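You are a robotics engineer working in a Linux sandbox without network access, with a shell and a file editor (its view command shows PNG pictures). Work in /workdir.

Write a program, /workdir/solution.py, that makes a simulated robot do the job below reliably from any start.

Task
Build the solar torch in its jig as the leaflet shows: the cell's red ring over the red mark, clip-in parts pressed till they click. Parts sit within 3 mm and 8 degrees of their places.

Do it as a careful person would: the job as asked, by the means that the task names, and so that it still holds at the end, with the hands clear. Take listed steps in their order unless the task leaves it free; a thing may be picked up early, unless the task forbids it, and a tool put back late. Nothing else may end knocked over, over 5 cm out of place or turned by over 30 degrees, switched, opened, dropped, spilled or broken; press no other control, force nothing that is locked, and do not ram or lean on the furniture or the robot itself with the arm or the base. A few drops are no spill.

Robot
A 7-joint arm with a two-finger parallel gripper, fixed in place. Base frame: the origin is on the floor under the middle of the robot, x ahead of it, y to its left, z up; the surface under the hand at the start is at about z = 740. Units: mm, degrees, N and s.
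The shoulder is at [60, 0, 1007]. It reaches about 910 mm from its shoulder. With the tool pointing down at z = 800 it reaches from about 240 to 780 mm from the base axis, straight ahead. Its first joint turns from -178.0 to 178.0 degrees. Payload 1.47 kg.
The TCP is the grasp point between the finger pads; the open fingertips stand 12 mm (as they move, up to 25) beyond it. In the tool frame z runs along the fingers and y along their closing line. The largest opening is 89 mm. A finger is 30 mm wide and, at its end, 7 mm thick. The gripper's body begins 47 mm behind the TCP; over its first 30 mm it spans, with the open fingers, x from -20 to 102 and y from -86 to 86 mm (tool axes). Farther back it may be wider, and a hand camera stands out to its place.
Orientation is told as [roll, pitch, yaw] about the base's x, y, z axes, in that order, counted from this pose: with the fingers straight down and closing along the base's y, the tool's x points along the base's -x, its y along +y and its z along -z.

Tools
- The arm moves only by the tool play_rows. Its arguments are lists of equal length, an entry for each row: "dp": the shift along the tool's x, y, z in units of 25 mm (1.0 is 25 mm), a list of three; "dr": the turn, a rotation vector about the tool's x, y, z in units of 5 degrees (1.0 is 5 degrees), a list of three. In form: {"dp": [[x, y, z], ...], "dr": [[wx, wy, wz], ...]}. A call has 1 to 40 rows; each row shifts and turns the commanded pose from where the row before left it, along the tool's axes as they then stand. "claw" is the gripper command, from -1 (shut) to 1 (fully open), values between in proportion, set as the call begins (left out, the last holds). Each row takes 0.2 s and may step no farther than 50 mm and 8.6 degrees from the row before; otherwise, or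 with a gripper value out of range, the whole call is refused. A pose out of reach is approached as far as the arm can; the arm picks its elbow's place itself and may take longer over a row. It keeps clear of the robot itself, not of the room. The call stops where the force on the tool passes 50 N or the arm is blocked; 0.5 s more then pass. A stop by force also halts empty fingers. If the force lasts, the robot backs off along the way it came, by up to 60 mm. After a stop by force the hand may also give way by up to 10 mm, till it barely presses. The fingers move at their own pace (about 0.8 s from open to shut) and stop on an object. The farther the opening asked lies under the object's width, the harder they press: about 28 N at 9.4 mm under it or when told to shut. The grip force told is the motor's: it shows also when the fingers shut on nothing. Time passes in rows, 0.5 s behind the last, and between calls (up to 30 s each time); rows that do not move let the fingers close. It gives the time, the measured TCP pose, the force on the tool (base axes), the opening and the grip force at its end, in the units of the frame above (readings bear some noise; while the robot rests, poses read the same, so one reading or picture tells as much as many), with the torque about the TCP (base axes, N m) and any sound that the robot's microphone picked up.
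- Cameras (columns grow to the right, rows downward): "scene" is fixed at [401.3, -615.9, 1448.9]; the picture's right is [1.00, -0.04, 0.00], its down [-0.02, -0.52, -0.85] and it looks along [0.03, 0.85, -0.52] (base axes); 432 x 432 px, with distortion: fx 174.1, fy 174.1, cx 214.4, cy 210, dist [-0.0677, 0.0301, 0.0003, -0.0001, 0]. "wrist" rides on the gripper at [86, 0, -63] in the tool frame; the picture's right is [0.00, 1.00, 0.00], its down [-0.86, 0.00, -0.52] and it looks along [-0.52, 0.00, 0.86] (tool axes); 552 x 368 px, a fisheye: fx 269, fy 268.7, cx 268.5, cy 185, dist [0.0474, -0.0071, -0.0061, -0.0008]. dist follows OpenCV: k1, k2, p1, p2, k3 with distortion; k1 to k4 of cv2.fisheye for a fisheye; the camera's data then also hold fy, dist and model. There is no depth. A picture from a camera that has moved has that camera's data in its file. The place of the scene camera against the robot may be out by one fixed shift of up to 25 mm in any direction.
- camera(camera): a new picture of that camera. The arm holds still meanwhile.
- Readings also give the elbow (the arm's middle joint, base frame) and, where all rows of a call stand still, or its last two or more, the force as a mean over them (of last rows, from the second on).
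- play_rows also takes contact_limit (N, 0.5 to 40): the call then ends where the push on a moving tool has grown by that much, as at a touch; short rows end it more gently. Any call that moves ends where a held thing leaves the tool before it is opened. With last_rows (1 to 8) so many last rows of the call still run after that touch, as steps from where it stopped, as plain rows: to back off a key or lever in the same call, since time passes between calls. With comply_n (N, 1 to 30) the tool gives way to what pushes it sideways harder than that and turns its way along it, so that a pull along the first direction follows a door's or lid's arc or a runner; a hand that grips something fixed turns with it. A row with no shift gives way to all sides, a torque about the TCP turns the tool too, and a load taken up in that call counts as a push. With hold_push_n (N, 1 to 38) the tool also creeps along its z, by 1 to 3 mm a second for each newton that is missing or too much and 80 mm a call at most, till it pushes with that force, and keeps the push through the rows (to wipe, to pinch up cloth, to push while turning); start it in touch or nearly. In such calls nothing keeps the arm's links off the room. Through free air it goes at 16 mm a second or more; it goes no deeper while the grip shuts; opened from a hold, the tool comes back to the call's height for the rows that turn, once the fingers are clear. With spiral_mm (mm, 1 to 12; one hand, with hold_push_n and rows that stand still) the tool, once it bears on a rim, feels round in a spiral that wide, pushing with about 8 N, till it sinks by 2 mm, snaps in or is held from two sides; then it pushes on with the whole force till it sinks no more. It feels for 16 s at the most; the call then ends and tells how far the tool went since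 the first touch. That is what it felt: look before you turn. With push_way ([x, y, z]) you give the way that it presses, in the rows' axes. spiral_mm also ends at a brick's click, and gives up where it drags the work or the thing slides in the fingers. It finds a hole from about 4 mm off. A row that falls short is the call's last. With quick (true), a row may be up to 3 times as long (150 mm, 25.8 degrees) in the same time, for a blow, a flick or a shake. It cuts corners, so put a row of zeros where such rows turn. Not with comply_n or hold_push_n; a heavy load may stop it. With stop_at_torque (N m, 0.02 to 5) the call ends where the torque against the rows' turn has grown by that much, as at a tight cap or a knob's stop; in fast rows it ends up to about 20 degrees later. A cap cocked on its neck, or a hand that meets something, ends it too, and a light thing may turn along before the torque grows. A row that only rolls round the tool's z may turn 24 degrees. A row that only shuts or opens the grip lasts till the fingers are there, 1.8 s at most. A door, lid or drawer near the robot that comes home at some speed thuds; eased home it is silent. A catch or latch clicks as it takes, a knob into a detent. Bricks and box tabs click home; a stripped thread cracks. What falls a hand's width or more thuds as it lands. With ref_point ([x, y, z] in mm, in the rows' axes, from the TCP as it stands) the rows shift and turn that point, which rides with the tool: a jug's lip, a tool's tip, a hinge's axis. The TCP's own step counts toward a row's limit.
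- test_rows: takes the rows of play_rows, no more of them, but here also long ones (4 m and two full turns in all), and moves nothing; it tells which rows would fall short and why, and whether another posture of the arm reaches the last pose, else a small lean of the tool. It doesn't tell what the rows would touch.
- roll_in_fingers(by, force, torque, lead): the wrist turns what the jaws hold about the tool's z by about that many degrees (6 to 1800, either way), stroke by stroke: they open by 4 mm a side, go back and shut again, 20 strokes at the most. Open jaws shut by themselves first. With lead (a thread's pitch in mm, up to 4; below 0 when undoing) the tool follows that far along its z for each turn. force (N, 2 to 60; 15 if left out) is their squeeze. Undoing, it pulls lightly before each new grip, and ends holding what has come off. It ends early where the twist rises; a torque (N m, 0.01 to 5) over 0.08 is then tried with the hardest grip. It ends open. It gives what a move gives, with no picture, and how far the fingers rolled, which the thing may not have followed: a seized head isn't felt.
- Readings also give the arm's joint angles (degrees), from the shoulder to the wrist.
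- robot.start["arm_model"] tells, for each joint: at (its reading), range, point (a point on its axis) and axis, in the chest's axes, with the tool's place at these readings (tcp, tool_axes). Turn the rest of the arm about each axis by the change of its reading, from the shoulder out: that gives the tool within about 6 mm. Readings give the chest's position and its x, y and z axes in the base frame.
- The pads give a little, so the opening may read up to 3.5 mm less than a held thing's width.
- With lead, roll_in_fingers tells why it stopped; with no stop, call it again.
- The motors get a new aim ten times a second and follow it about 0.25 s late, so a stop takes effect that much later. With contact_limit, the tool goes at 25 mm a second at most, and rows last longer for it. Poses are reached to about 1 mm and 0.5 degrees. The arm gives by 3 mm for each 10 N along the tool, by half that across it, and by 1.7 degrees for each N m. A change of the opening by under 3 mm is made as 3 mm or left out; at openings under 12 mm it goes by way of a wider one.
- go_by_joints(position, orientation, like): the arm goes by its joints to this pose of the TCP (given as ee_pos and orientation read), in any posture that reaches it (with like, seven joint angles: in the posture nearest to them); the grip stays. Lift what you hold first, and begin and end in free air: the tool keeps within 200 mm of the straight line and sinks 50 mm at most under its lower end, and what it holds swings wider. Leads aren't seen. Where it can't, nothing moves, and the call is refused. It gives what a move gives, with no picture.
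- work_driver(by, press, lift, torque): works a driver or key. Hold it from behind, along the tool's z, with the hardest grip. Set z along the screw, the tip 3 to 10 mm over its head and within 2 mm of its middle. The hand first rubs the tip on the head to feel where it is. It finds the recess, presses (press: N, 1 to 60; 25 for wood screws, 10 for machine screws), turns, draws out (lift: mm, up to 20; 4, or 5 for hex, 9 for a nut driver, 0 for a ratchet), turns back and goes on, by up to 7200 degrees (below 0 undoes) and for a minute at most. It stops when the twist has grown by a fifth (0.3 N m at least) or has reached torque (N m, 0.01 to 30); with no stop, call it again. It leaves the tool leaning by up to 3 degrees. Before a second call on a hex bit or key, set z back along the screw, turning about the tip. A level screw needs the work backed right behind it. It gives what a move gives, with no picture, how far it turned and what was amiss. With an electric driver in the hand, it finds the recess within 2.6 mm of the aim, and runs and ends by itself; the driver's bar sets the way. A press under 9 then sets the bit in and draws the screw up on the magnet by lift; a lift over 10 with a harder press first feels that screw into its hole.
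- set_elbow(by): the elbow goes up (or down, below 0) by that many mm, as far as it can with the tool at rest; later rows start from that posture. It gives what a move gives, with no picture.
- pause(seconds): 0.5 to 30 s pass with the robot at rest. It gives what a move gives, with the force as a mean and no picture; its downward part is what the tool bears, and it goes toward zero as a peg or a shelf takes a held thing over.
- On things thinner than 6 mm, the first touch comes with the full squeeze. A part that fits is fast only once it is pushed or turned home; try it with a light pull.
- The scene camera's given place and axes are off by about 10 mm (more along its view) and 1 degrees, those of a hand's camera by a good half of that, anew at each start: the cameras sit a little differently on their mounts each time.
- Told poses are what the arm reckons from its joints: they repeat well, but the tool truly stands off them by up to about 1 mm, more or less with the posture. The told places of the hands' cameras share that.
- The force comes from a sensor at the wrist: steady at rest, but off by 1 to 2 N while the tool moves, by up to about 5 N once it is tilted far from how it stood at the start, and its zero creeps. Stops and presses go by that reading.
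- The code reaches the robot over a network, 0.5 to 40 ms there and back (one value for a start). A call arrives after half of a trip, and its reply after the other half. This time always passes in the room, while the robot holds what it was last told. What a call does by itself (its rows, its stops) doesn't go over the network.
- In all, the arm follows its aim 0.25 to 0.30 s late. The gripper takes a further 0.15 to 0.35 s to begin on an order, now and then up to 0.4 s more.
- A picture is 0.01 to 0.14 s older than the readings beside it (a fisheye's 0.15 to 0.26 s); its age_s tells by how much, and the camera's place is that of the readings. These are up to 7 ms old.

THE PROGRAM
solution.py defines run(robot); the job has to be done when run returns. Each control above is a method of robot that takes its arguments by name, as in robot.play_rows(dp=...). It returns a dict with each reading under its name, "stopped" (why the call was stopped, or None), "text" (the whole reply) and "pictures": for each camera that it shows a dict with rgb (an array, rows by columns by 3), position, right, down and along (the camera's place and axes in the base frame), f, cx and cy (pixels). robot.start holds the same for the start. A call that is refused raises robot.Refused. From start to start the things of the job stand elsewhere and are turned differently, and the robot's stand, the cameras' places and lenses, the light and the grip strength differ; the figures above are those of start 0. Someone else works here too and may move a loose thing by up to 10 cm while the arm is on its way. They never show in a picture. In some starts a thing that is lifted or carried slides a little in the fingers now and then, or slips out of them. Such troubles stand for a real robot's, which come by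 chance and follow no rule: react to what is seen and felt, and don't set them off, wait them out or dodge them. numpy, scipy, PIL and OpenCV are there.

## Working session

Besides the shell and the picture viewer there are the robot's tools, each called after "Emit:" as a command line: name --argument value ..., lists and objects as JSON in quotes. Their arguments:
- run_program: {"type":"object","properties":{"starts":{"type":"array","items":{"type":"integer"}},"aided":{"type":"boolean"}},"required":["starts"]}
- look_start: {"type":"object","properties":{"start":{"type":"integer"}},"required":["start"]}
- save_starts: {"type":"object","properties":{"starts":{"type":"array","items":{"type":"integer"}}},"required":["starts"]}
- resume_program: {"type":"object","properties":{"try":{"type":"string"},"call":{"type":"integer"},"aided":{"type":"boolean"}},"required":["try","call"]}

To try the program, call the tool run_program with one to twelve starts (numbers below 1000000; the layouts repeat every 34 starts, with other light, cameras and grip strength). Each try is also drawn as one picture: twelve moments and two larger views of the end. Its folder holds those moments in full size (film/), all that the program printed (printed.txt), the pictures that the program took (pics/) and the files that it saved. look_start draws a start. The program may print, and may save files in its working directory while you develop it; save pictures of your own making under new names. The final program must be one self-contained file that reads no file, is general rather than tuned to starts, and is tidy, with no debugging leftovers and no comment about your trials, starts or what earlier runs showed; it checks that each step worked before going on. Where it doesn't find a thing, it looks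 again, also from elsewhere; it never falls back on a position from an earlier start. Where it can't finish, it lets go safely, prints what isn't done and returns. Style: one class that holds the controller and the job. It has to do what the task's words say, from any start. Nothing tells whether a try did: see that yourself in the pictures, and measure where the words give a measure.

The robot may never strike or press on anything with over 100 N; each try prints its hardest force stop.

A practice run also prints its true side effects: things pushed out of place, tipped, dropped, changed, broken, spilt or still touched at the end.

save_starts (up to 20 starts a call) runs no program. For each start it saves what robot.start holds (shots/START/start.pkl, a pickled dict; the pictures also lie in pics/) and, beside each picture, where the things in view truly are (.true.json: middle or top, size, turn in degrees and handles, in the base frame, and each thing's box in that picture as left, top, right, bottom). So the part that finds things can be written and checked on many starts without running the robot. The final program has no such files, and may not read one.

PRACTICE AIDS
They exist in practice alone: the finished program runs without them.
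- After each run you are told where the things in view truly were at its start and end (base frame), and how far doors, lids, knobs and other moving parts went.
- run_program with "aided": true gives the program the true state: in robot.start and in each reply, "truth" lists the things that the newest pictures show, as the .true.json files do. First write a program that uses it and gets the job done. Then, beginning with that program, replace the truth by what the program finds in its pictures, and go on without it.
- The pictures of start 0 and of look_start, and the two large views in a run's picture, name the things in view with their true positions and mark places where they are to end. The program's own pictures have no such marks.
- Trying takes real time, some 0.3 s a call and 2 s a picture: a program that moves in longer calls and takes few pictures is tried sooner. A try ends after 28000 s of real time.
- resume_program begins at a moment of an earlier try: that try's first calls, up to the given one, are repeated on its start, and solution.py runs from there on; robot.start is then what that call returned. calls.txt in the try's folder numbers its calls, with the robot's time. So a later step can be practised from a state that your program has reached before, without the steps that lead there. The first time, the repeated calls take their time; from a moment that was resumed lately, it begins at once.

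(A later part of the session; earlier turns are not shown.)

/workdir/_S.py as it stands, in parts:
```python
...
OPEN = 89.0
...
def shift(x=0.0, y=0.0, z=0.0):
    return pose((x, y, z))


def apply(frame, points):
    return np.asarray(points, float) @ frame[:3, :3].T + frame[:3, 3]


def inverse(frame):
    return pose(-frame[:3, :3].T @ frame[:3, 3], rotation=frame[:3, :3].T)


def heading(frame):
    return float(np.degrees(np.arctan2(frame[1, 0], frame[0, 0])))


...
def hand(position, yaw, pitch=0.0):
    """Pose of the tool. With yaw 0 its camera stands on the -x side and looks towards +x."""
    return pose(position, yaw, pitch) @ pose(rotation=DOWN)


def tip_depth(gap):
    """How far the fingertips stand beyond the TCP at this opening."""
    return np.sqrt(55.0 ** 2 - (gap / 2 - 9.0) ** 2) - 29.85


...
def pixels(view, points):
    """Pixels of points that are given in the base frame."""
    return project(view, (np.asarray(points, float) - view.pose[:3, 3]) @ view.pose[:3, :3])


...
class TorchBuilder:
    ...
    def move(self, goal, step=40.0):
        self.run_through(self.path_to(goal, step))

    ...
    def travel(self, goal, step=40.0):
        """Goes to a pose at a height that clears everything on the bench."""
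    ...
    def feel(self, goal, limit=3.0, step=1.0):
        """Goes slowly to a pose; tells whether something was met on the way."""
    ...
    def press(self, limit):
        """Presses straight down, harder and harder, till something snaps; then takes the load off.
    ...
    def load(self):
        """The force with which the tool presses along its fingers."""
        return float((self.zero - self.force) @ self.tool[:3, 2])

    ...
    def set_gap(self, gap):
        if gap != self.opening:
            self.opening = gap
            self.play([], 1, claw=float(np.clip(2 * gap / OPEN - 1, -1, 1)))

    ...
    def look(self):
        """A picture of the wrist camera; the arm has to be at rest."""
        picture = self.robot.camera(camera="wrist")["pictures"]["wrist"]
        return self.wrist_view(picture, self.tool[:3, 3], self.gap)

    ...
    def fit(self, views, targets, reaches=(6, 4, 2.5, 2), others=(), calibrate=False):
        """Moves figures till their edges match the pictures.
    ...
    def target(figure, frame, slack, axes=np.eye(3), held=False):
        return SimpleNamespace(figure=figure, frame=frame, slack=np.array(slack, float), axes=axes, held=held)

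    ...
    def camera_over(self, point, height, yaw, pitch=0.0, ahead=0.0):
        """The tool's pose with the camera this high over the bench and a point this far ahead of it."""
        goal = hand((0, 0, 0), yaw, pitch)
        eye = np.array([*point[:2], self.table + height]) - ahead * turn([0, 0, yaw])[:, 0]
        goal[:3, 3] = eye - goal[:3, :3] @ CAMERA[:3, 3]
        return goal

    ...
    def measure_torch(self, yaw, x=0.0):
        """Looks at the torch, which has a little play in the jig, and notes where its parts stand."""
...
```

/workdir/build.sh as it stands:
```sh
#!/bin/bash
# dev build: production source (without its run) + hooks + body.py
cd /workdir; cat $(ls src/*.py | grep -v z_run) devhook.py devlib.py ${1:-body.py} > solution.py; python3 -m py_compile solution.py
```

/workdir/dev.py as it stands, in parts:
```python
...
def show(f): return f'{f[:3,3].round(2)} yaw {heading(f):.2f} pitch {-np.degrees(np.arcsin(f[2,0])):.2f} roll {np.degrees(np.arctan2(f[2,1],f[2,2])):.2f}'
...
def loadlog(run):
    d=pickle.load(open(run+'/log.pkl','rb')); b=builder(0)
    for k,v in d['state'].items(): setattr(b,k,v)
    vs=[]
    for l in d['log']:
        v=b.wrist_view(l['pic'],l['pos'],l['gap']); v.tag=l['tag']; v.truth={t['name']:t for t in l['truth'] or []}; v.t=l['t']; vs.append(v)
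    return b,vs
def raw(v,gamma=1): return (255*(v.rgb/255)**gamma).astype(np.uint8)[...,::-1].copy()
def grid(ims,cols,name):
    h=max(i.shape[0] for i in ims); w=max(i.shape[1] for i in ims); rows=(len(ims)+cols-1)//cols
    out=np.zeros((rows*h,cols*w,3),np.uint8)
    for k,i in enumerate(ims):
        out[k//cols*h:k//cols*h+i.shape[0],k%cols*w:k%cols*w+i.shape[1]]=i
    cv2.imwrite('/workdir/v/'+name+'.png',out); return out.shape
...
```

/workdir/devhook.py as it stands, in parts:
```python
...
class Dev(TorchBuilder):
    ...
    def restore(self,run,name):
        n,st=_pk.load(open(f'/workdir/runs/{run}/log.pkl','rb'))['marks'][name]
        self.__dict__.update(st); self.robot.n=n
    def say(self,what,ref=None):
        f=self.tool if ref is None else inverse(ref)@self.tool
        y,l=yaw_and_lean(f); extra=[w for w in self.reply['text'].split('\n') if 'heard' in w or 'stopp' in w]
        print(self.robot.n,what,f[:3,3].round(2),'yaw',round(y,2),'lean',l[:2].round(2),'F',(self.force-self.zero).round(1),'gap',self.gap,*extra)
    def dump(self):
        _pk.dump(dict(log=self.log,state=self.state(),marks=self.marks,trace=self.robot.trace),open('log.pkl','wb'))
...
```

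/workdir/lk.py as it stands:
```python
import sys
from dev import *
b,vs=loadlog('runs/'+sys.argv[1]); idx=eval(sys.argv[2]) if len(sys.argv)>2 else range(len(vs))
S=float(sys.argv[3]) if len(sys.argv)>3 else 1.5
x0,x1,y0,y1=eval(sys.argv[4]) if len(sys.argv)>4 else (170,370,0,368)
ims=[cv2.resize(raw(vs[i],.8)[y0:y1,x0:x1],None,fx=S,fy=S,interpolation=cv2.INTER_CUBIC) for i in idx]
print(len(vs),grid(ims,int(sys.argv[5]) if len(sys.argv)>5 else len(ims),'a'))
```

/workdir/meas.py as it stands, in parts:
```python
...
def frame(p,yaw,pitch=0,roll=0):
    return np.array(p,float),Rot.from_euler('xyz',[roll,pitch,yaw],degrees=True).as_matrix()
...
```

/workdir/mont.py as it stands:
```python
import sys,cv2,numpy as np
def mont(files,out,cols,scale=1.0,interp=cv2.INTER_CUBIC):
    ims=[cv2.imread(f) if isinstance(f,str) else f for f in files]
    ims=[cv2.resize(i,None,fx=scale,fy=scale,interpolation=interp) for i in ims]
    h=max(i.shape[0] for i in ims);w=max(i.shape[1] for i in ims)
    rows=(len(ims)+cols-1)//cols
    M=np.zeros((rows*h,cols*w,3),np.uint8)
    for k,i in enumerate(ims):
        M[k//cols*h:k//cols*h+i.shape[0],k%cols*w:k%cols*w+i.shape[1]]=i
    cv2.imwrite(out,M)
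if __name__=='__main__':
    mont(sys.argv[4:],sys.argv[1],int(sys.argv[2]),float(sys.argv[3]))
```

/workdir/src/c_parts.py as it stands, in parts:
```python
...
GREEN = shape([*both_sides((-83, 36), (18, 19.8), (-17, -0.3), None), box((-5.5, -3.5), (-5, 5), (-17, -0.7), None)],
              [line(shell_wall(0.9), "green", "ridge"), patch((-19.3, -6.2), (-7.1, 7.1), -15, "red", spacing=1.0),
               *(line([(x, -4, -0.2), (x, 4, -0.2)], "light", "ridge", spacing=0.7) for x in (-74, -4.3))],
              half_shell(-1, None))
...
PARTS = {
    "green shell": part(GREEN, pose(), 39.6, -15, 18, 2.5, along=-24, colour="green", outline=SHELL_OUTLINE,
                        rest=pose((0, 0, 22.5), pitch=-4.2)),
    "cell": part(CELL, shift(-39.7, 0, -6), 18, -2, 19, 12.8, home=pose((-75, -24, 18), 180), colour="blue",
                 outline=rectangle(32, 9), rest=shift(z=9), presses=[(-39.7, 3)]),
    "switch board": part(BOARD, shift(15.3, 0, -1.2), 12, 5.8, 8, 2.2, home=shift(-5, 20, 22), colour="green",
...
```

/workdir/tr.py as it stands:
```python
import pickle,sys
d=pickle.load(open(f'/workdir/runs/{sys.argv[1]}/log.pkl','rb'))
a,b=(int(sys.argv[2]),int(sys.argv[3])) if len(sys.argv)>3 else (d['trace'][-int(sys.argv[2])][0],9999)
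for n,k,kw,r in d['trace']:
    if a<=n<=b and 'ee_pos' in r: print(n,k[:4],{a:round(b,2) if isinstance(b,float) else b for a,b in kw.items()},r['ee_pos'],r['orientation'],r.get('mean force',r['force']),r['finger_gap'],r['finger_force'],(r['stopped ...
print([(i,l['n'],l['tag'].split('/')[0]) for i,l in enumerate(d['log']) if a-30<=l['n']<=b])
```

```bash
cd /workdir && python3 tr.py 021_start5 370 394; python3 lk.py 021_start5 "[5,6,7,8,9,10]" 2.6 "(190,350,110,320)" 3; python3 - <<'E'
import pickle
d=pickle.load(open('/workdir/runs/021_start5/log.pkl','rb'))
for l in d['log'][6:]:
    print([t for t in l['truth'] if 'button' in t['name']])
E
```

```text
370 play {'contact_limit': 3.0} [554.7, 61.9, 836.3] [0.0, -0.3, 90.4] [0.0, 0.26, -0.34] 12.9 16.2  
371 play {} [555.5, 61.0, 836.3] [0.0, -0.3, 90.4] [0.0, 0.44, -0.39] 12.9 16.4  
372 play {} [555.4, 62.4, 836.2] [-0.1, 0.5, 90.5] [0.08, 0.23, -0.47] 12.9 16.3  
373 play {} [555.2, 61.2, 836.2] [0.0, -0.3, 90.4] [-0.05, 0.3, -0.55] 12.9 16.3  
374 play {'contact_limit': 3.0} [555.5, 60.9, 828.7] [0.0, -0.2, 90.4] [0.0, 0.4, 0.0] 12.9 16.2 stopped in row 10: the force on the tool changed by as much as was ask 
375 play {} [555.6, 60.9, 828.7] [0.0, -0.2, 90.4] [0.01, 0.33, -0.05] 12.9 16.9  
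376 play {} [555.6, 60.9, 828.7] [0.0, -0.2, 90.4] [0.04, 0.26, -0.15] 12.9 16.3  
377 play {'claw': -0.51} [555.6, 60.9, 828.7] [0.0, -0.2, 90.4] [0.07, 0.3, -0.25] 21.6 0.0  
378 play {} [555.4, 61.1, 863.5] [0.0, -0.2, 90.4] [-0.09, 0.39, -0.52] 21.6 0.1  
379 play {'claw': 1.0} [555.4, 61.1, 863.5] [0.0, -0.2, 90.4] [0.02, 0.36, -0.54] 88.8 0.1  
380 play {} [555.1, 82.3, 862.2] [0.0, -0.2, 90.4] [-0.2, 0.56, -0.52] 88.8 0.0  
382 play {} [577.0, 64.3, 862.1] [-0.1, 0.1, 0.4] [0.01, 0.68, -0.4] 88.8 0.0  
384 play {'claw': -1.0} [577.0, 64.2, 862.0] [-0.1, 0.1, 0.4] [0.01, 0.35, -0.43] 0.0 21.1  
385 play {} [554.7, 62.5, 851.6] [0.2, 0.2, 90.1] [0.06, 0.31, -0.38] 0.0 20.7  
386 play {} [556.1, 62.9, 843.6] [-0.1, -0.2, 90.1] [0.14, 0.43, -0.46] 0.0 20.7  
387 play {'contact_limit': 3.0} [555.8, 62.7, 832.7] [-0.1, -0.2, 90.1] [0.1, -0.1, 0.7] 0.0 21.8 stopped in row 14: the force on the tool changed by as much as was ask 
388 play {} [555.7, 62.9, 832.8] [0.0, 0.0, 89.8] [0.02, 0.11, 0.23] 0.0 21.9  
389 play {} [555.8, 62.5, 832.4] [-0.1, -0.1, 89.8] [-0.02, 0.87, 3.21] 0.0 22.6  
390 play {} [555.6, 62.5, 831.3] [-0.3, 0.0, 89.7] [1.38, -0.1, 6.51] 0.0 22.2  snap
391 play {} [555.6, 62.5, 831.1] [-0.6, -0.1, 89.7] [0.35, 0.41, 13.7] 0.0 21.6  
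392 play {} [555.9, 62.6, 831.6] [0.0, 0.0, 89.8] [-0.15, 0.42, 0.46] 0.0 21.5  
393 play {} [556.1, 63.0, 845.9] [0.0, 0.0, 89.7] [-0.04, 0.31, -0.24] 0.0 20.9  
394 play {'claw': 1.0} [556.1, 63.0, 845.9] [0.0, 0.0, 89.7] [0.02, 0.31, -0.36] 88.8 0.1  
[(0, 348, 'overview'), (1, 350, 'overview'), (2, 352, 'overview'), (3, 354, 'view_of'), (4, 356, 'view_of'), (5, 366, 'see_held'), (6, 369, 'see_held'), (7, 381, 'view_of'), (8, 383, 'view_of')]
11 (1092, 1248, 3)
[{'name': 'push button', 'centre': [556.0, 60.0, 835.0], 'size': [13.0, 13.0, 10.0], 'yaw': -108.0, 'tilt': 0, 'foot_top_z': [830.0, 840.0]}]
[{'name': 'push button', 'centre': [556.0, 62.0, 804.0], 'size': [13.0, 13.0, 10.0], 'yaw': -111.0, 'tilt': 19, 'foot_top_z': [796.0, 811.0]}]
[{'name': 'push button', 'centre': [556.0, 62.0, 804.0], 'size': [13.0, 13.0, 10.0], 'yaw': -111.0, 'tilt': 19, 'foot_top_z': [796.0, 811.0]}]
[{'name': 'push button', 'centre': [556.0, 63.0, 802.0], 'size': [13.0, 13.0, 10.0], 'yaw': -109.0, 'tilt': 0, 'foot_top_z': [797.0, 807.0]}]
[{'name': 'push button', 'centre': [556.0, 63.0, 802.0], 'size': [13.0, 13.0, 10.0], 'yaw': -109.0, 'tilt': 0, 'foot_top_z': [797.0, 807.0]}]
```

View /workdir/v/a.png

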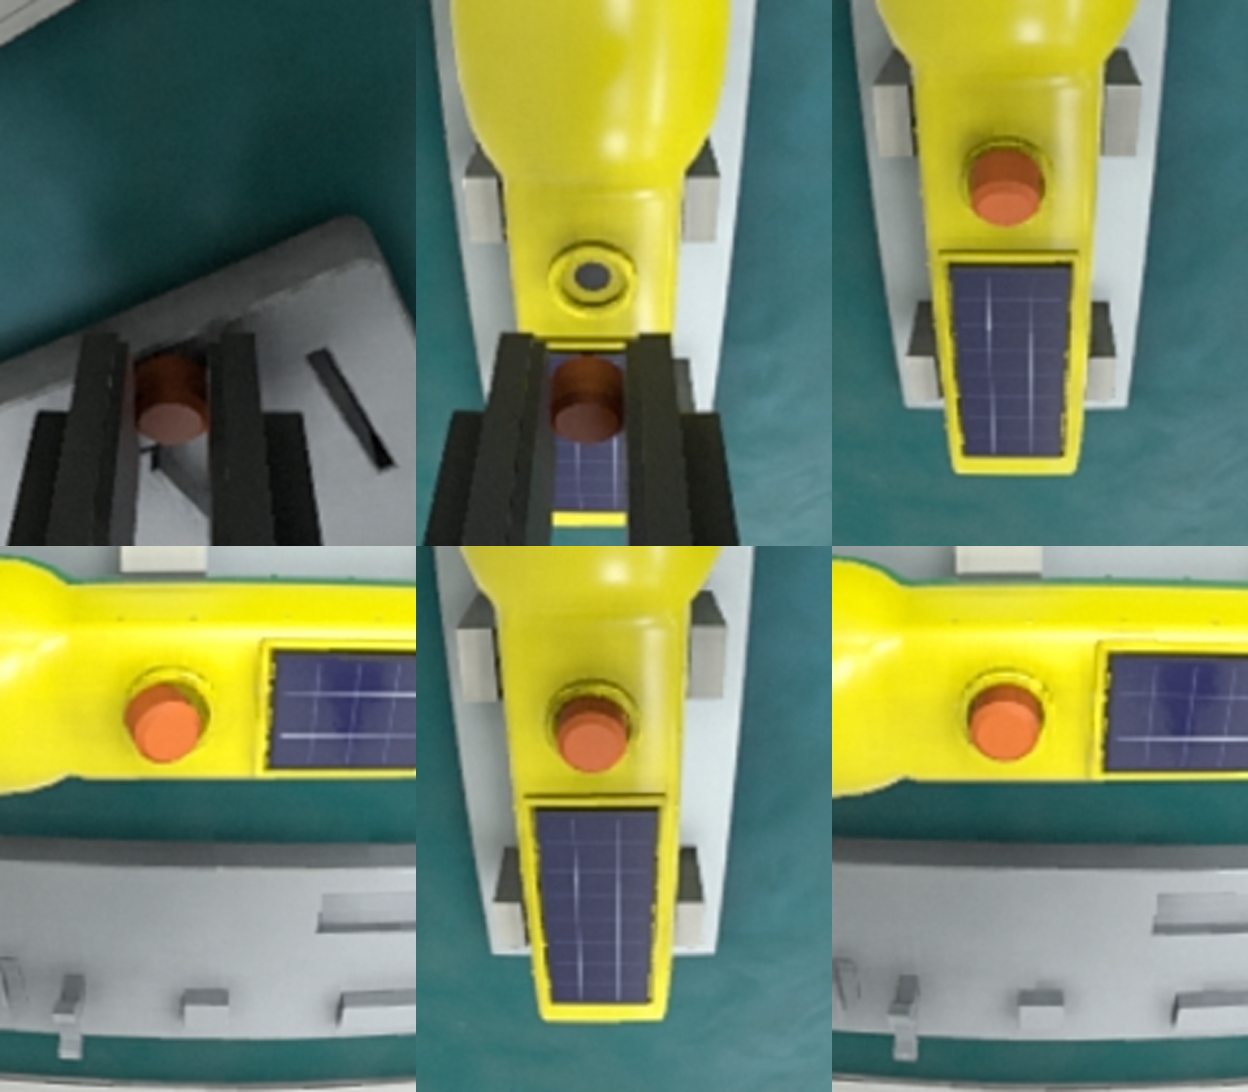

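```bash
cd /workdir
cat > body.py <<'E'
def run(robot):
    b=Dev(robot); b.restore('018_start5','lens')
    try:
        b.set_gap(0)
        for nm,x,y,top,yaw in (('lens',75.7+12,0,23,180),('reflector',69-14,0,23,180),('board',15.3,0,13.4,90)):
            goal=b.torch@hand((x,y,top+tip_depth(0)),yaw)
            b.travel(shift(z=14)@goal); b.zero=b.force.copy(); b.feel(shift(z=-5)@goal)
            t=b.tool[2,3]-goal[2,3]; s,h=b.press(31); print(nm,round(t,1),s,round(h-goal[2,3],1)); b.move(shift(z=14)@b.tool,5)
        b.set_gap(OPEN); b.measure_torch(180,20)
        b.travel(b.camera_over(apply(b.jig,(-100,200,0)),230,heading(b.jig)+90,-35,170)); b.look()
        b.travel(b.camera_over(apply(b.jig,(20,200,0)),230,heading(b.jig)+90,-35,170)); b.look()
    finally:
        b.dump()
E
./build.sh
```

```text
(no output)
```

Emit:
resume_program --try "018_start5" --call 263 --aided true

```text
start 5: the program ran to its end; ended at 511 s after 42 calls; force stops 0; side effects: none; picture: runs/022_start5/film.png
truly, at the start (base frame, mm): green torch shell middle [654.0, 245.0, 751.0], turned 3.0 degrees; switch board middle [700.0, 72.0, 769.0], turned -92.0 degrees; reflector cup middle [633.0, 320.0, 753.0], turned -168.0 degrees; torch lens middle [689.0, -37.0, 766.0], turned -92.0 degrees; torch cell middle [658.0, 143.0, 758.0], turned 88.0 degrees; yellow torch shell middle [652.0, -127.0, 753.0], turned -177.0 degrees; narrow solar panel middle [704.0, 142.0, 764.0], turned -92.0 degrees; push button middle [715.0, -14.0, 759.0], turned -49.0 degrees; blue terminal block middle [552.0, -229.0, 755.0], turned -90.0 degrees; yellow fuse middle [552.0, -279.0, 755.0], turned -90.0 degrees; relay middle [607.0, -230.0, 761.0], turned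 -90.0 degrees; green terminal block middle [552.0, -330.0, 755.0], turned 90.0 degrees; grey terminal block middle [607.0, -279.0, 755.0], turned -90.0 degrees; component holder middle [607.0, -280.0, 746.0], turned -90.0 degrees; relay middle [607.0, -330.0, 761.0], turned 90.0 degrees; capacitor middle [662.0, -230.0, 765.0], turned -90.0 degrees
truly, at the end (base frame, mm): green torch shell middle [557.0, 78.0, 768.0], turned -91.0 degrees; switch board middle [556.0, 64.0, 786.0], turned -91.0 degrees; reflector cup middle [555.0, 21.0, 783.0], turned -88.0 degrees; torch cell middle [557.0, 118.0, 774.0], turned -91.0 degrees; yellow torch shell middle [652.0, -127.0, 753.0], turned -177.0 degrees; narrow solar panel middle [704.0, 141.0, 764.0], turned -92.0 degrees; push button middle [715.0, -14.0, 759.0], turned -49.0 degrees; torch parts holder middle [680.0, 67.0, 759.0], turned -92.0 degrees; torch leaflet middle [876.0, 120.0, 873.0], turned -92.0 degrees; capacitor middle [662.0, -230.0, 765.0], turned -90.0 degrees; thumb bolt middle [723.0, 401.0, 814.0], turned -90.0 degrees; thumb bolt middle [723.0, 453.0, 814.0], turned -90.0 degrees; component holder middle [607.0, -280.0, 746.0], turned -90.0 degrees; mirror disc middle [522.0, 386.0, 748.0], turned -90.0 degrees
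lens 1.5 False 1.0
reflector -6.9 False -7.5
board -2.0 False -1.9
   torch [-1.99 -0.26 40.  ] yaw -0.58 pitch -0.00 roll 0.00 0.89
```

```bash
cd /workdir && python3 tr.py 022_start5 264 298 | cut -c1-150; python3 lk.py 022_start5 "[0,1,2]" 1.6 "(0,552,0,368)" 2
```

```text
264 play {'claw': -1.0} [555.9, 80.3, 861.2] [-0.1, 0.5, 90.2] [0.39, 0.07, -0.18] 0.0 21.8  
265 play {} [555.6, -8.8, 841.8] [-0.1, -0.1, 90.0] [0.56, 0.15, -0.32] 0.0 21.7  
266 play {'contact_limit': 3.0} [555.8, -8.6, 830.0] [-0.1, -0.1, 90.0] [0.2, 0.2, 0.5] 0.0 22.1 stopped in row 14: the force on the tool changed by a
267 play {} [555.9, -8.8, 830.0] [-0.1, -0.1, 90.0] [0.21, 0.13, 0.21] 0.0 22.2  
268 play {} [555.3, -8.6, 829.1] [-0.2, -0.2, 90.0] [0.89, 0.64, 2.71] 0.0 21.8  
269 play {} [555.8, -9.3, 828.8] [-0.3, -0.3, 90.0] [-0.95, 1.34, 9.12] 0.0 22.0  
270 play {} [555.4, -8.7, 828.8] [-0.4, -0.3, 90.0] [-0.48, 1.4, 12.8] 0.0 22.4  
271 play {} [555.4, -8.8, 828.7] [-0.6, -0.4, 90.0] [-1.03, 1.56, 18.27] 0.0 22.1  
272 play {} [555.3, -9.4, 828.7] [-0.8, -0.4, 89.9] [-1.84, 1.44, 23.68] 0.0 21.8  
273 play {} [555.4, -9.1, 828.6] [-0.8, -0.3, 90.3] [-2.42, 1.43, 28.9] 0.0 22.0  
274 play {} [555.9, -8.4, 830.1] [0.1, 0.0, 90.4] [0.45, 0.04, -0.05] 0.0 22.3  
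275 play {} [556.1, -8.8, 843.6] [0.1, 0.0, 90.4] [0.41, 0.24, -0.17] 0.0 22.2  
276 play {} [555.7, 24.4, 843.5] [0.0, -0.1, 90.1] [0.61, -0.04, -0.17] 0.0 21.4  
277 play {'contact_limit': 3.0} [556.2, 24.5, 821.6] [0.0, -0.1, 90.1] [0.6, 0.16, -0.02] 0.0 22.1  
278 play {} [555.3, 24.3, 820.9] [-0.1, 0.0, 90.1] [0.87, -0.05, 2.35] 0.0 21.9  
279 play {} [555.5, 24.3, 820.7] [-0.2, 0.2, 90.1] [-0.49, 0.1, 7.74] 0.0 21.7  
280 play {} [555.6, 24.2, 820.6] [-0.4, 0.3, 90.1] [-1.38, 1.19, 14.96] 0.0 22.0  
281 play {} [556.0, 23.7, 820.5] [-0.4, 0.4, 90.1] [-2.75, 1.65, 19.0] 0.0 21.9  
282 play {} [556.0, 23.7, 820.3] [-0.7, 0.6, 90.1] [-2.48, 0.53, 23.64] 0.0 21.8  
283 play {} [556.1, 23.7, 820.2] [-0.8, 0.8, 90.1] [-2.27, -0.03, 26.98] 0.0 21.9  
284 play {} [555.9, 24.0, 821.8] [0.0, -0.1, 90.1] [0.45, 0.31, -0.18] 0.0 22.1  
285 play {} [555.7, 24.0, 836.0] [0.0, -0.1, 90.1] [0.26, 0.31, -0.16] 0.0 22.1  
286 play {} [555.8, 64.6, 833.0] [0.0, 0.0, -0.1] [0.36, 0.33, -0.45] 0.0 22.1  
287 play {} [555.9, 64.5, 833.1] [0.1, 0.0, -0.1] [0.27, 0.32, -0.32] 0.0 22.0  
288 play {'contact_limit': 3.0} [556.1, 64.0, 816.9] [0.0, 0.0, -0.1] [0.2, 0.3, 0.3] 0.0 22.0 stopped in row 19: the force on the tool changed by as 
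289 play {} [556.1, 64.1, 816.9] [0.0, 0.0, -0.1] [0.39, 0.26, 0.06] 0.0 22.1  
290 play {} [555.9, 64.1, 816.8] [0.1, -0.2, -0.2] [1.17, 0.3, 2.57] 0.0 22.1  
291 play {} [556.1, 64.1, 816.4] [0.1, -0.2, -0.1] [-1.05, 0.09, 7.85] 0.0 21.7  
292 play {} [556.0, 64.1, 816.4] [0.2, -0.6, 0.0] [0.32, 0.65, 11.94] 0.0 21.9  
293 play {} [556.0, 64.0, 816.3] [0.2, -0.8, 0.0] [-0.81, 0.18, 18.13] 0.0 22.3  
294 play {} [556.0, 64.0, 816.2] [0.1, -1.0, -0.1] [-1.23, -0.58, 21.49] 0.0 21.9  
295 play {} [556.1, 64.1, 816.1] [0.2, -1.2, 0.0] [-2.56, -0.87, 27.97] 0.0 21.9  
296 play {} [556.0, 64.6, 818.0] [0.0, 0.0, -0.1] [0.31, 0.31, -0.13] 0.0 21.9  
297 play {} [555.6, 64.6, 831.7] [0.1, 0.0, -0.1] [0.32, 0.31, -0.2] 0.0 22.2  
298 play {'claw': 1.0} [555.6, 64.6, 831.7] [0.1, 0.0, -0.1] [0.34, 0.28, -0.15] 88.5 0.1  
[]
3 (1178, 1766, 3)
```

View /workdir/v/a.png

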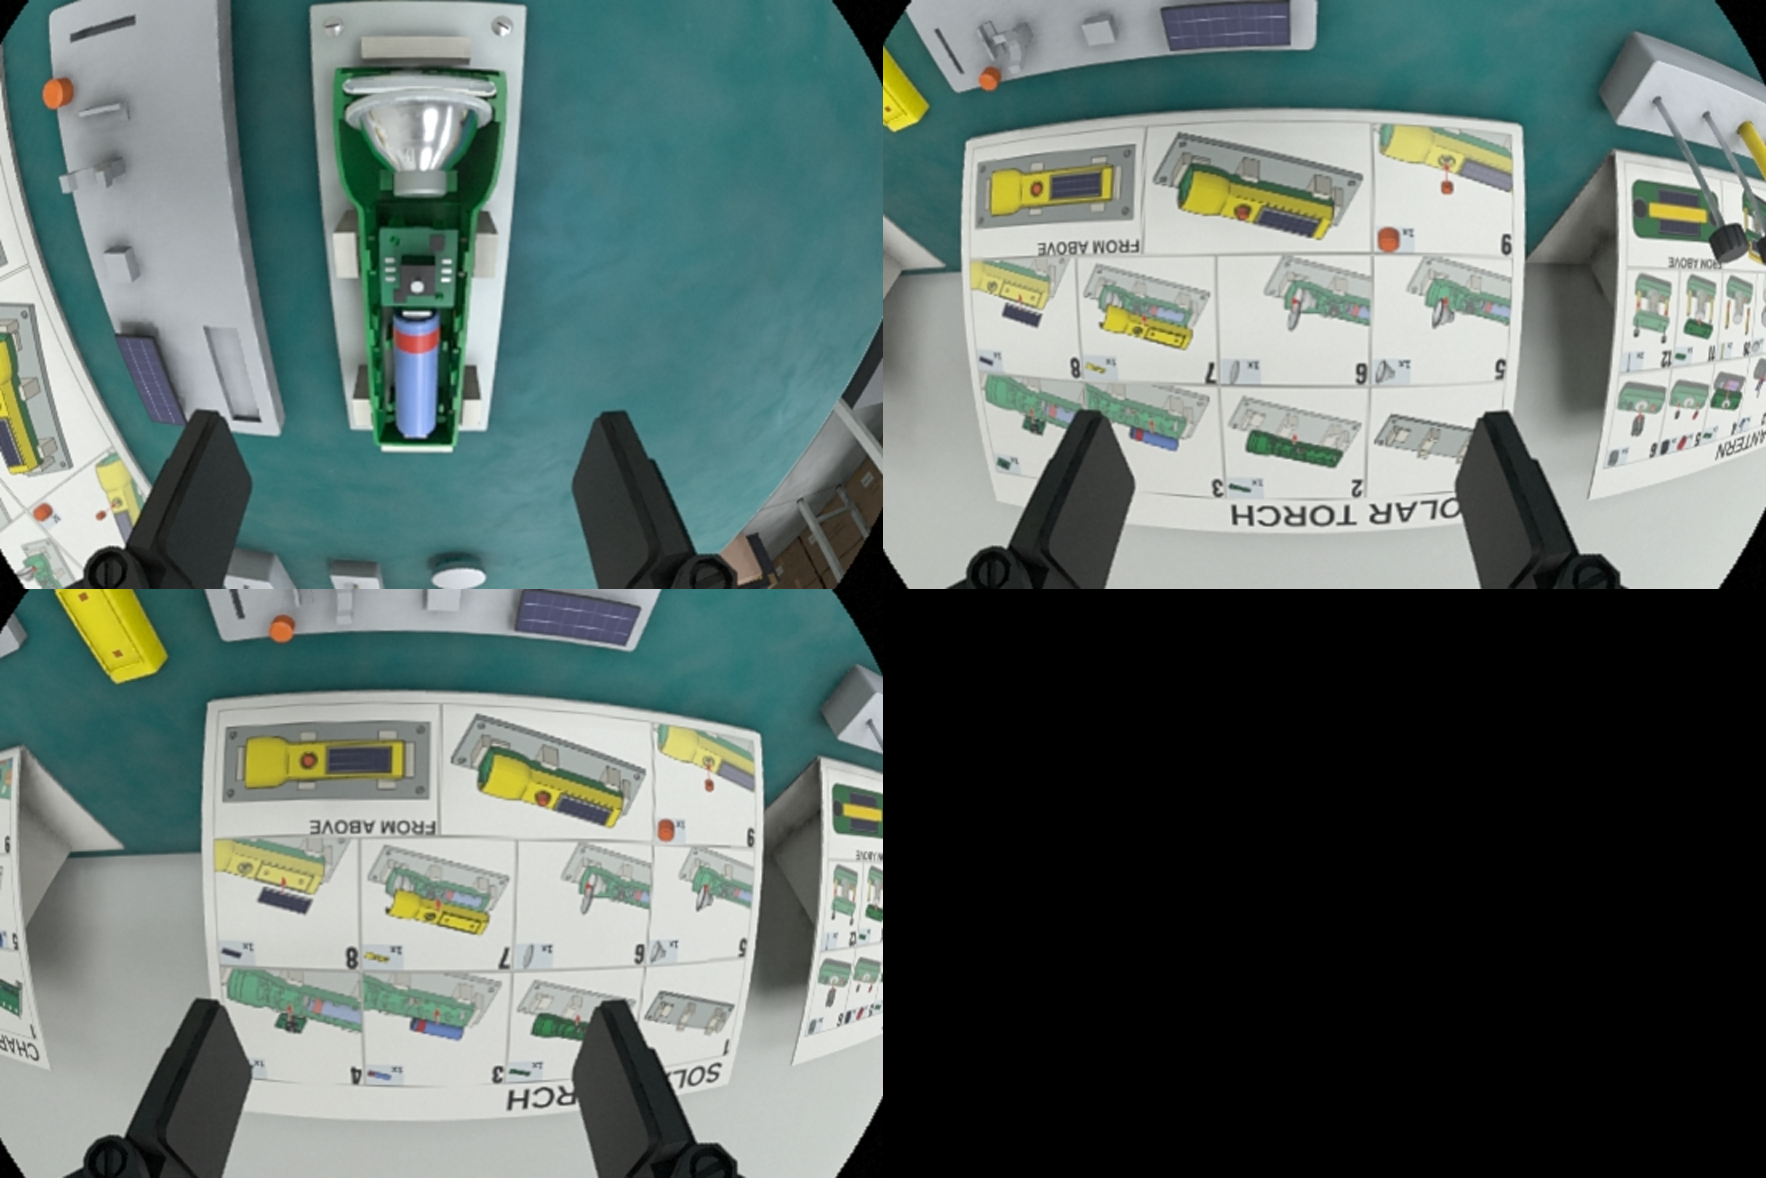

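```bash
cd /workdir && python3 - <<'E'
import pickle,glob
for r in sorted(glob.glob('runs/01[6-9]*/log.pkl'))+['runs/022_start5/log.pkl']:
    d=pickle.load(open(r,'rb')); last={}
    for i,l in enumerate(d['log']):
        for t in l['truth'] or []:
            if t['name'] in('reflector cup','torch lens'):
                k=(t['centre'],t['yaw'],t['tilt'],t['foot_top_z'])
                if last.get(t['name'])!=k: print(r[5:16],i,l['tag'][:8],t['name'],k)
                last[t['name']]=k
E
cat > body.py <<'E'
def run(robot):
    b=Dev(robot); b.restore('018_start5','lens')
    try:
        p=apply(b.torch,(62,0,0))
        for yaw,pitch,h,ahead in ((90,-25,140,130),(90,0,170,40),(180,-25,140,130),(0,-25,150,130)):
            b.travel(b.camera_over(p,h,heading(b.jig)+yaw,pitch,ahead)); b.look()
    finally:
        b.dump()
E
./build.sh
```

```text
016_start3/ 0 run/look reflector cup ([194.0, -448.0, 753.0], 4.0, 33, [724.0, 782.0])
016_start3/ 0 run/look torch lens ([60.0, -622.0, 766.0], 178.0, 0, [743.0, 789.0])
017_start3/ 0 run/look reflector cup ([194.0, -448.0, 753.0], 4.0, 33, [724.0, 782.0])
017_start3/ 0 run/look torch lens ([60.0, -622.0, 766.0], 178.0, 0, [743.0, 789.0])
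017_start3/ 8 inhand/l torch lens ([60.0, -623.0, 767.0], 178.0, 4, [743.0, 791.0])
017_start3/ 9 inhand/l torch lens ([102.0, -506.0, 836.0], -180.0, 4, [812.0, 860.0])
017_start3/ 10 inspect/ torch lens ([102.0, -506.0, 780.0], 180.0, 6, [755.0, 805.0])
018_start5/ 0 find_jig reflector cup ([633.0, 320.0, 753.0], -168.0, 32, [727.0, 780.0])
018_start5/ 0 find_jig torch lens ([689.0, -37.0, 766.0], -92.0, 0, [743.0, 789.0])
018_start5/ 14 see_held reflector cup ([633.0, 326.0, 753.0], 175.0, 45, [719.0, 787.0])
018_start5/ 27 see_held reflector cup ([633.0, 326.0, 754.0], 174.0, 47, [720.0, 788.0])
018_start5/ 28 view_of/ reflector cup ([444.0, 88.0, 753.0], -91.0, 48, [719.0, 788.0])
018_start5/ 31 see_held reflector cup ([443.0, 88.0, 754.0], -89.0, 45, [720.0, 788.0])
018_start5/ 32 see_held reflector cup ([557.0, 20.0, 818.0], -88.0, 35, [786.0, 850.0])
018_start5/ 33 view_of/ reflector cup ([557.0, 21.0, 781.0], -89.0, 36, [748.0, 814.0])
018_start5/ 35 see_held torch lens ([689.0, -37.0, 766.0], -92.0, 1, [743.0, 790.0])
018_start5/ 36 see_held torch lens ([557.0, 1.0, 816.0], -90.0, 1, [793.0, 839.0])
018_start5/ 37 view_of/ reflector cup ([556.0, 21.0, 783.0], -86.0, 41, [748.0, 817.0])
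018_start5/ 37 view_of/ torch lens ([556.0, 1.0, 783.0], -90.0, 11, [759.0, 807.0])
018_start5/ 41 view_of/ reflector cup ([556.0, 22.0, 783.0], -87.0, 40, [749.0, 818.0])
019_start5/ 0 view_of/ reflector cup ([556.0, 22.0, 783.0], -87.0, 40, [749.0, 818.0])
019_start5/ 5 view_of/ reflector cup ([556.0, 22.0, 783.0], -87.0, 39, [749.0, 818.0])
022_start5/ 0 view_of/ reflector cup ([555.0, 21.0, 783.0], -88.0, 40, [748.0, 817.0])
022_start5/ 0 view_of/ torch lens ([555.0, 1.0, 782.0], -91.0, 8, [758.0, 807.0])
```

Emit:
resume_program --try "018_start5" --call 263 --aided true

```text
start 5: the program ran to its end; ended at 447 s after 10 calls; force stops 0; side effects: none; picture: runs/023_start5/film.png
truly, at the start (base frame, mm): green torch shell middle [654.0, 245.0, 751.0], turned 3.0 degrees; switch board middle [700.0, 72.0, 769.0], turned -92.0 degrees; reflector cup middle [633.0, 320.0, 753.0], turned -168.0 degrees; torch lens middle [689.0, -37.0, 766.0], turned -92.0 degrees; torch cell middle [658.0, 143.0, 758.0], turned 88.0 degrees; yellow torch shell middle [652.0, -127.0, 753.0], turned -177.0 degrees; narrow solar panel middle [704.0, 142.0, 764.0], turned -92.0 degrees; push button middle [715.0, -14.0, 759.0], turned -49.0 degrees; blue terminal block middle [552.0, -229.0, 755.0], turned -90.0 degrees; yellow fuse middle [552.0, -279.0, 755.0], turned -90.0 degrees; relay middle [607.0, -230.0, 761.0], turned -90.0 degrees; green terminal block middle [552.0, -330.0, 755.0], turned 90.0 degrees; grey terminal block middle [607.0, -279.0, 755.0], turned -90.0 degrees; component holder middle [607.0, -280.0, 746.0], turned -90.0 degrees; relay middle [607.0, -330.0, 761.0], turned 90.0 degrees; capacitor middle [662.0, -230.0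, 765.0], turned -90.0 degrees
truly, at the end (base frame, mm): green torch shell middle [556.0, 78.0, 768.0], turned -90.0 degrees; switch board middle [556.0, 64.0, 786.0], turned -90.0 degrees; reflector cup middle [556.0, 21.0, 783.0], turned -86.0 degrees; torch lens middle [556.0, 1.0, 783.0], turned -90.0 degrees; torch cell middle [557.0, 118.0, 774.0], turned -90.0 degrees; yellow torch shell middle [652.0, -127.0, 753.0], turned -177.0 degrees; narrow solar panel middle [704.0, 141.0, 764.0], turned -92.0 degrees; push button middle [715.0, -14.0, 759.0], turned -49.0 degrees; torch parts holder middle [680.0, 67.0, 759.0], turned -92.0 degrees; blue terminal block middle [552.0, -229.0, 755.0], turned -90.0 degrees; relay middle [607.0, -230.0, 761.0], turned -90.0 degrees; capacitor middle [662.0, -230.0, 765.0], turned -90.0 degrees; torch leaflet middle [876.0, 120.0, 873.0], turned -92.0 degrees; grey terminal block middle [607.0, -279.0, 755.0], turned -90.0 degrees; component holder middle [607.0, -280.0, 746.0], turned -90.0 degrees; capacitor middle [662.0, -280.0, 765.0], turned 90.0 degrees
```

```bash
cd /workdir && python3 - <<'E'
from dev import *
b,vs=loadlog('runs/023_start5')
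ims=[]
for v in vs:
    c=pixels(v,apply(b.torch,[(62,0,0)]))[0].astype(int)
    im=raw(v,.7)[max(0,c[1]-70):c[1]+70,c[0]-80:c[0]+80]
    ims.append(cv2.resize(im,None,fx=4.5,fy=4.5,interpolation=cv2.INTER_CUBIC))
grid(ims,2,'a')
g=b.fit(vs,[b.target(GREEN,b.torch,(2,2,2,1,1,1))],(4,2.5,2)); print(show(inverse(b.jig)@g.frame),g.score)
for n in ('reflector','lens'):
  for z in (0,3):
    s=g.frame@PARTS[n].seat
    f=b.fit(vs,[b.target(PARTS[n].figure,s@shift(z=z),(3,3,3,0,5,5),s[:3,:3])],(4,2.5,2),[(GREEN,g.frame)]); print(n,show(inverse(s)@f.frame),f.score)
E
```

```text
[-2.27 -0.6  38.32] yaw -0.04 pitch -0.19 roll 0.10 0.6596357409978576
reflector [0.16 0.41 0.55] yaw 0.95 pitch -2.05 roll -0.02 0.2598356170160055
reflector [-0.27 -0.09  3.12] yaw -1.14 pitch -0.32 roll 0.00 0.3423704154352296
lens [-0.02  0.27  0.41] yaw -0.58 pitch 0.10 roll -0.00 0.3701274591781523
lens [ 0.24 -0.05  3.04] yaw 0.19 pitch 1.29 roll 0.00 0.3758444171902296
```

View /workdir/v/a.png

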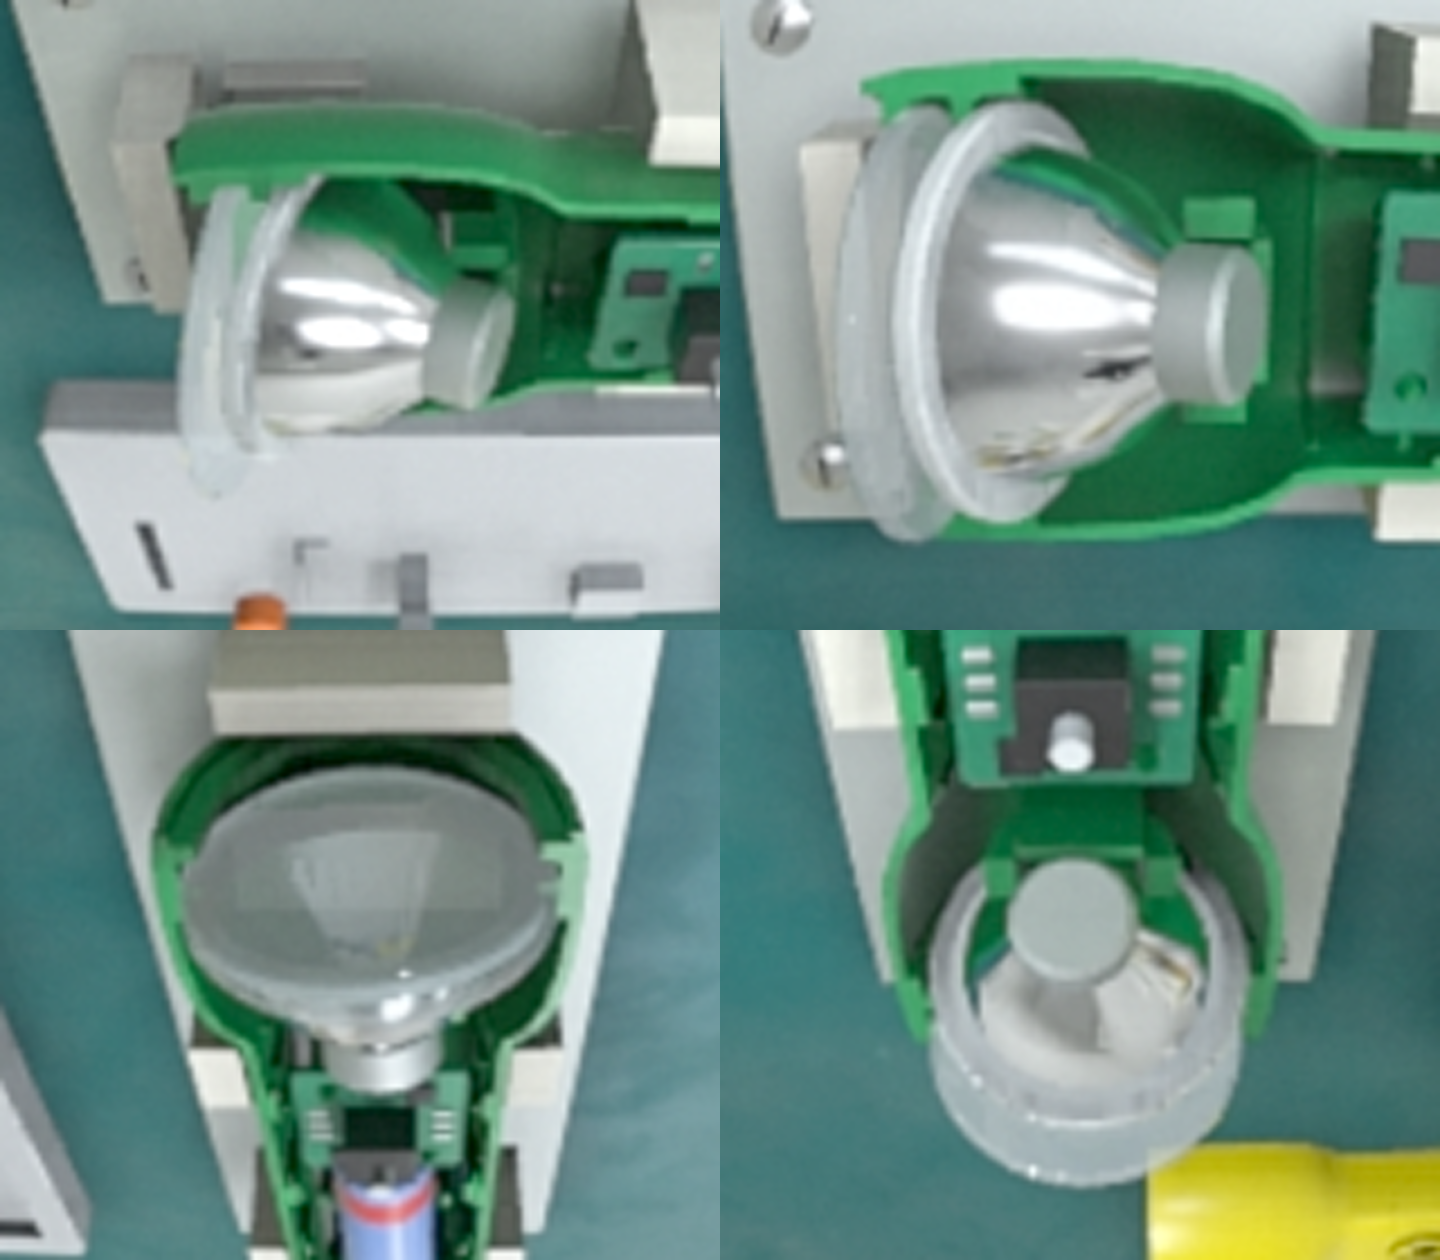

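```bash
cd /workdir
cat > body.py <<'E'
def run(robot):
    b=Dev(robot); b.restore('018_start5','lens')
    def tr():
        b.travel(b.camera_over(apply(b.torch,(62,0,0)),170,heading(b.jig)+180,0,40)); b.look()
        print([(t['centre'],t['yaw'],t['tilt'],t['foot_top_z']) for n,t in b.truth.items() if n in('reflector cup','torch lens')])
    try:
        b.set_gap(0)
        for k in range(2):
            goal=b.torch@hand((72,0,23+tip_depth(0)),180)
            b.travel(shift(z=14)@goal); b.zero=b.force.copy(); b.feel(shift(z=-5)@goal); b.say('touch',b.torch)
            base=b.tool@shift(z=1.2)
            for dx in (0,6,-6,0):
                b.move(base@shift(x=dx),1.0); b.say(f'drag {dx}',b.torch)
            b.move(shift(z=14)@b.tool,5); tr()
    finally:
        b.dump()
E
./build.sh
```

```text
(no output)
```

Emit:
resume_program --try "018_start5" --call 263 --aided true

```text
start 5: the program ran to its end; ended at 460 s after 21 calls; force stops 0; side effects: none; picture: runs/024_start5/film.png
truly, at the start (base frame, mm): green torch shell middle [654.0, 245.0, 751.0], turned 3.0 degrees; switch board middle [700.0, 72.0, 769.0], turned -92.0 degrees; reflector cup middle [633.0, 320.0, 753.0], turned -168.0 degrees; torch lens middle [689.0, -37.0, 766.0], turned -92.0 degrees; torch cell middle [658.0, 143.0, 758.0], turned 88.0 degrees; yellow torch shell middle [652.0, -127.0, 753.0], turned -177.0 degrees; narrow solar panel middle [704.0, 142.0, 764.0], turned -92.0 degrees; push button middle [715.0, -14.0, 759.0], turned -49.0 degrees; blue terminal block middle [552.0, -229.0, 755.0], turned -90.0 degrees; yellow fuse middle [552.0, -279.0, 755.0], turned -90.0 degrees; relay middle [607.0, -230.0, 761.0], turned -90.0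 degrees; green terminal block middle [552.0, -330.0, 755.0], turned 90.0 degrees; grey terminal block middle [607.0, -279.0, 755.0], turned -90.0 degrees; component holder middle [607.0, -280.0, 746.0], turned -90.0 degrees; relay middle [607.0, -330.0, 761.0], turned 90.0 degrees; capacitor middle [662.0, -230.0, 765.0], turned -90.0 degrees
truly, at the end (base frame, mm): green torch shell middle [557.0, 78.0, 768.0], turned -90.0 degrees; switch board middle [557.0, 64.0, 786.0], turned -90.0 degrees; reflector cup middle [556.0, 22.0, 783.0], turned -89.0 degrees; torch lens middle [556.0, 1.0, 780.0], turned -90.0 degrees; torch cell middle [557.0, 118.0, 774.0], turned -90.0 degrees; yellow torch shell middle [652.0, -127.0, 753.0], turned -177.0 degrees; narrow solar panel middle [704.0, 141.0, 764.0], turned -92.0 degrees; push button middle [715.0, -14.0, 759.0], turned -49.0 degrees; torch parts holder middle [680.0, 67.0, 759.0], turned -92.0 degrees; torch leaflet middle [876.0, 120.0, 873.0], turned -92.0 degrees; mirror disc middle [522.0, 386.0, 748.0], turned -90.0 degrees; component holder middle [607.0, -280.0, 746.0], turned -90.0 degrees; thumb bolt middle [723.0, 401.0, 814.0], turned -90.0 degrees; lantern globe middle [522.0, 468.0, 777.0], turned -90.0 degrees; light bar holder middle [617.0, 467.0, 749.0], turned -90.0 degrees; thumb bolt middle [723.0, 453.0, 814.0], turned -90.0 degrees
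267 touch [71.91 -0.15 48.62] yaw -179.95 lean [0.1 0.2] F [-0.3 -0.   0.6] gap 0.0
268 drag 0 [71.81  0.05 48.42] yaw -179.85 lean [0.1 0.2] F [-0.   0.2  2.2] gap 0.0
269 drag 6 [77.31  0.24 48.32] yaw 179.75 lean [-0.2  0. ] F [-1.1  1.6  5.2] gap 0.0
270 drag -6 [66.61  0.06 45.82] yaw -179.85 lean [0.2 0.3] F [-0.1  0.   0.4] gap 0.0
271 drag 0 [71.81 -0.05 47.12] yaw -179.85 lean [0.2 0.3] F [0.  0.  0.3] gap 0.0
[([556.0, 22.0, 783.0], -88.0, 39, [749.0, 818.0]), ([557.0, 1.0, 780.0], -90.0, 8, [754.0, 805.0])]
277 touch [71.91  0.15 45.62] yaw 179.95 lean [-0.3  0. ] F [-0.2  0.2  0.8] gap 0.0
278 drag 0 [71.91  0.15 45.52] yaw 179.85 lean [-0.2  0. ] F [-0.5  0.2  2.7] gap 0.0
279 drag 6 [77.01  0.74 45.42] yaw 179.95 lean [-0.2  0.1] F [-0.8  2.5  5.6] gap 0.0
280 drag -6 [70.71  0.95 45.52] yaw 179.65 lean [-0.  -0.3] F [-0.5 -3.4  7.5] gap 0.0
281 drag 0 [71.01  1.15 45.42] yaw -179.65 lean [-0.6 -0. ] F [-1.2 -1.7  9.5] gap 0.0
[([556.0, 22.0, 783.0], -89.0, 39, [749.0, 818.0]), ([556.0, 1.0, 780.0], -90.0, 8, [754.0, 805.0])]
```

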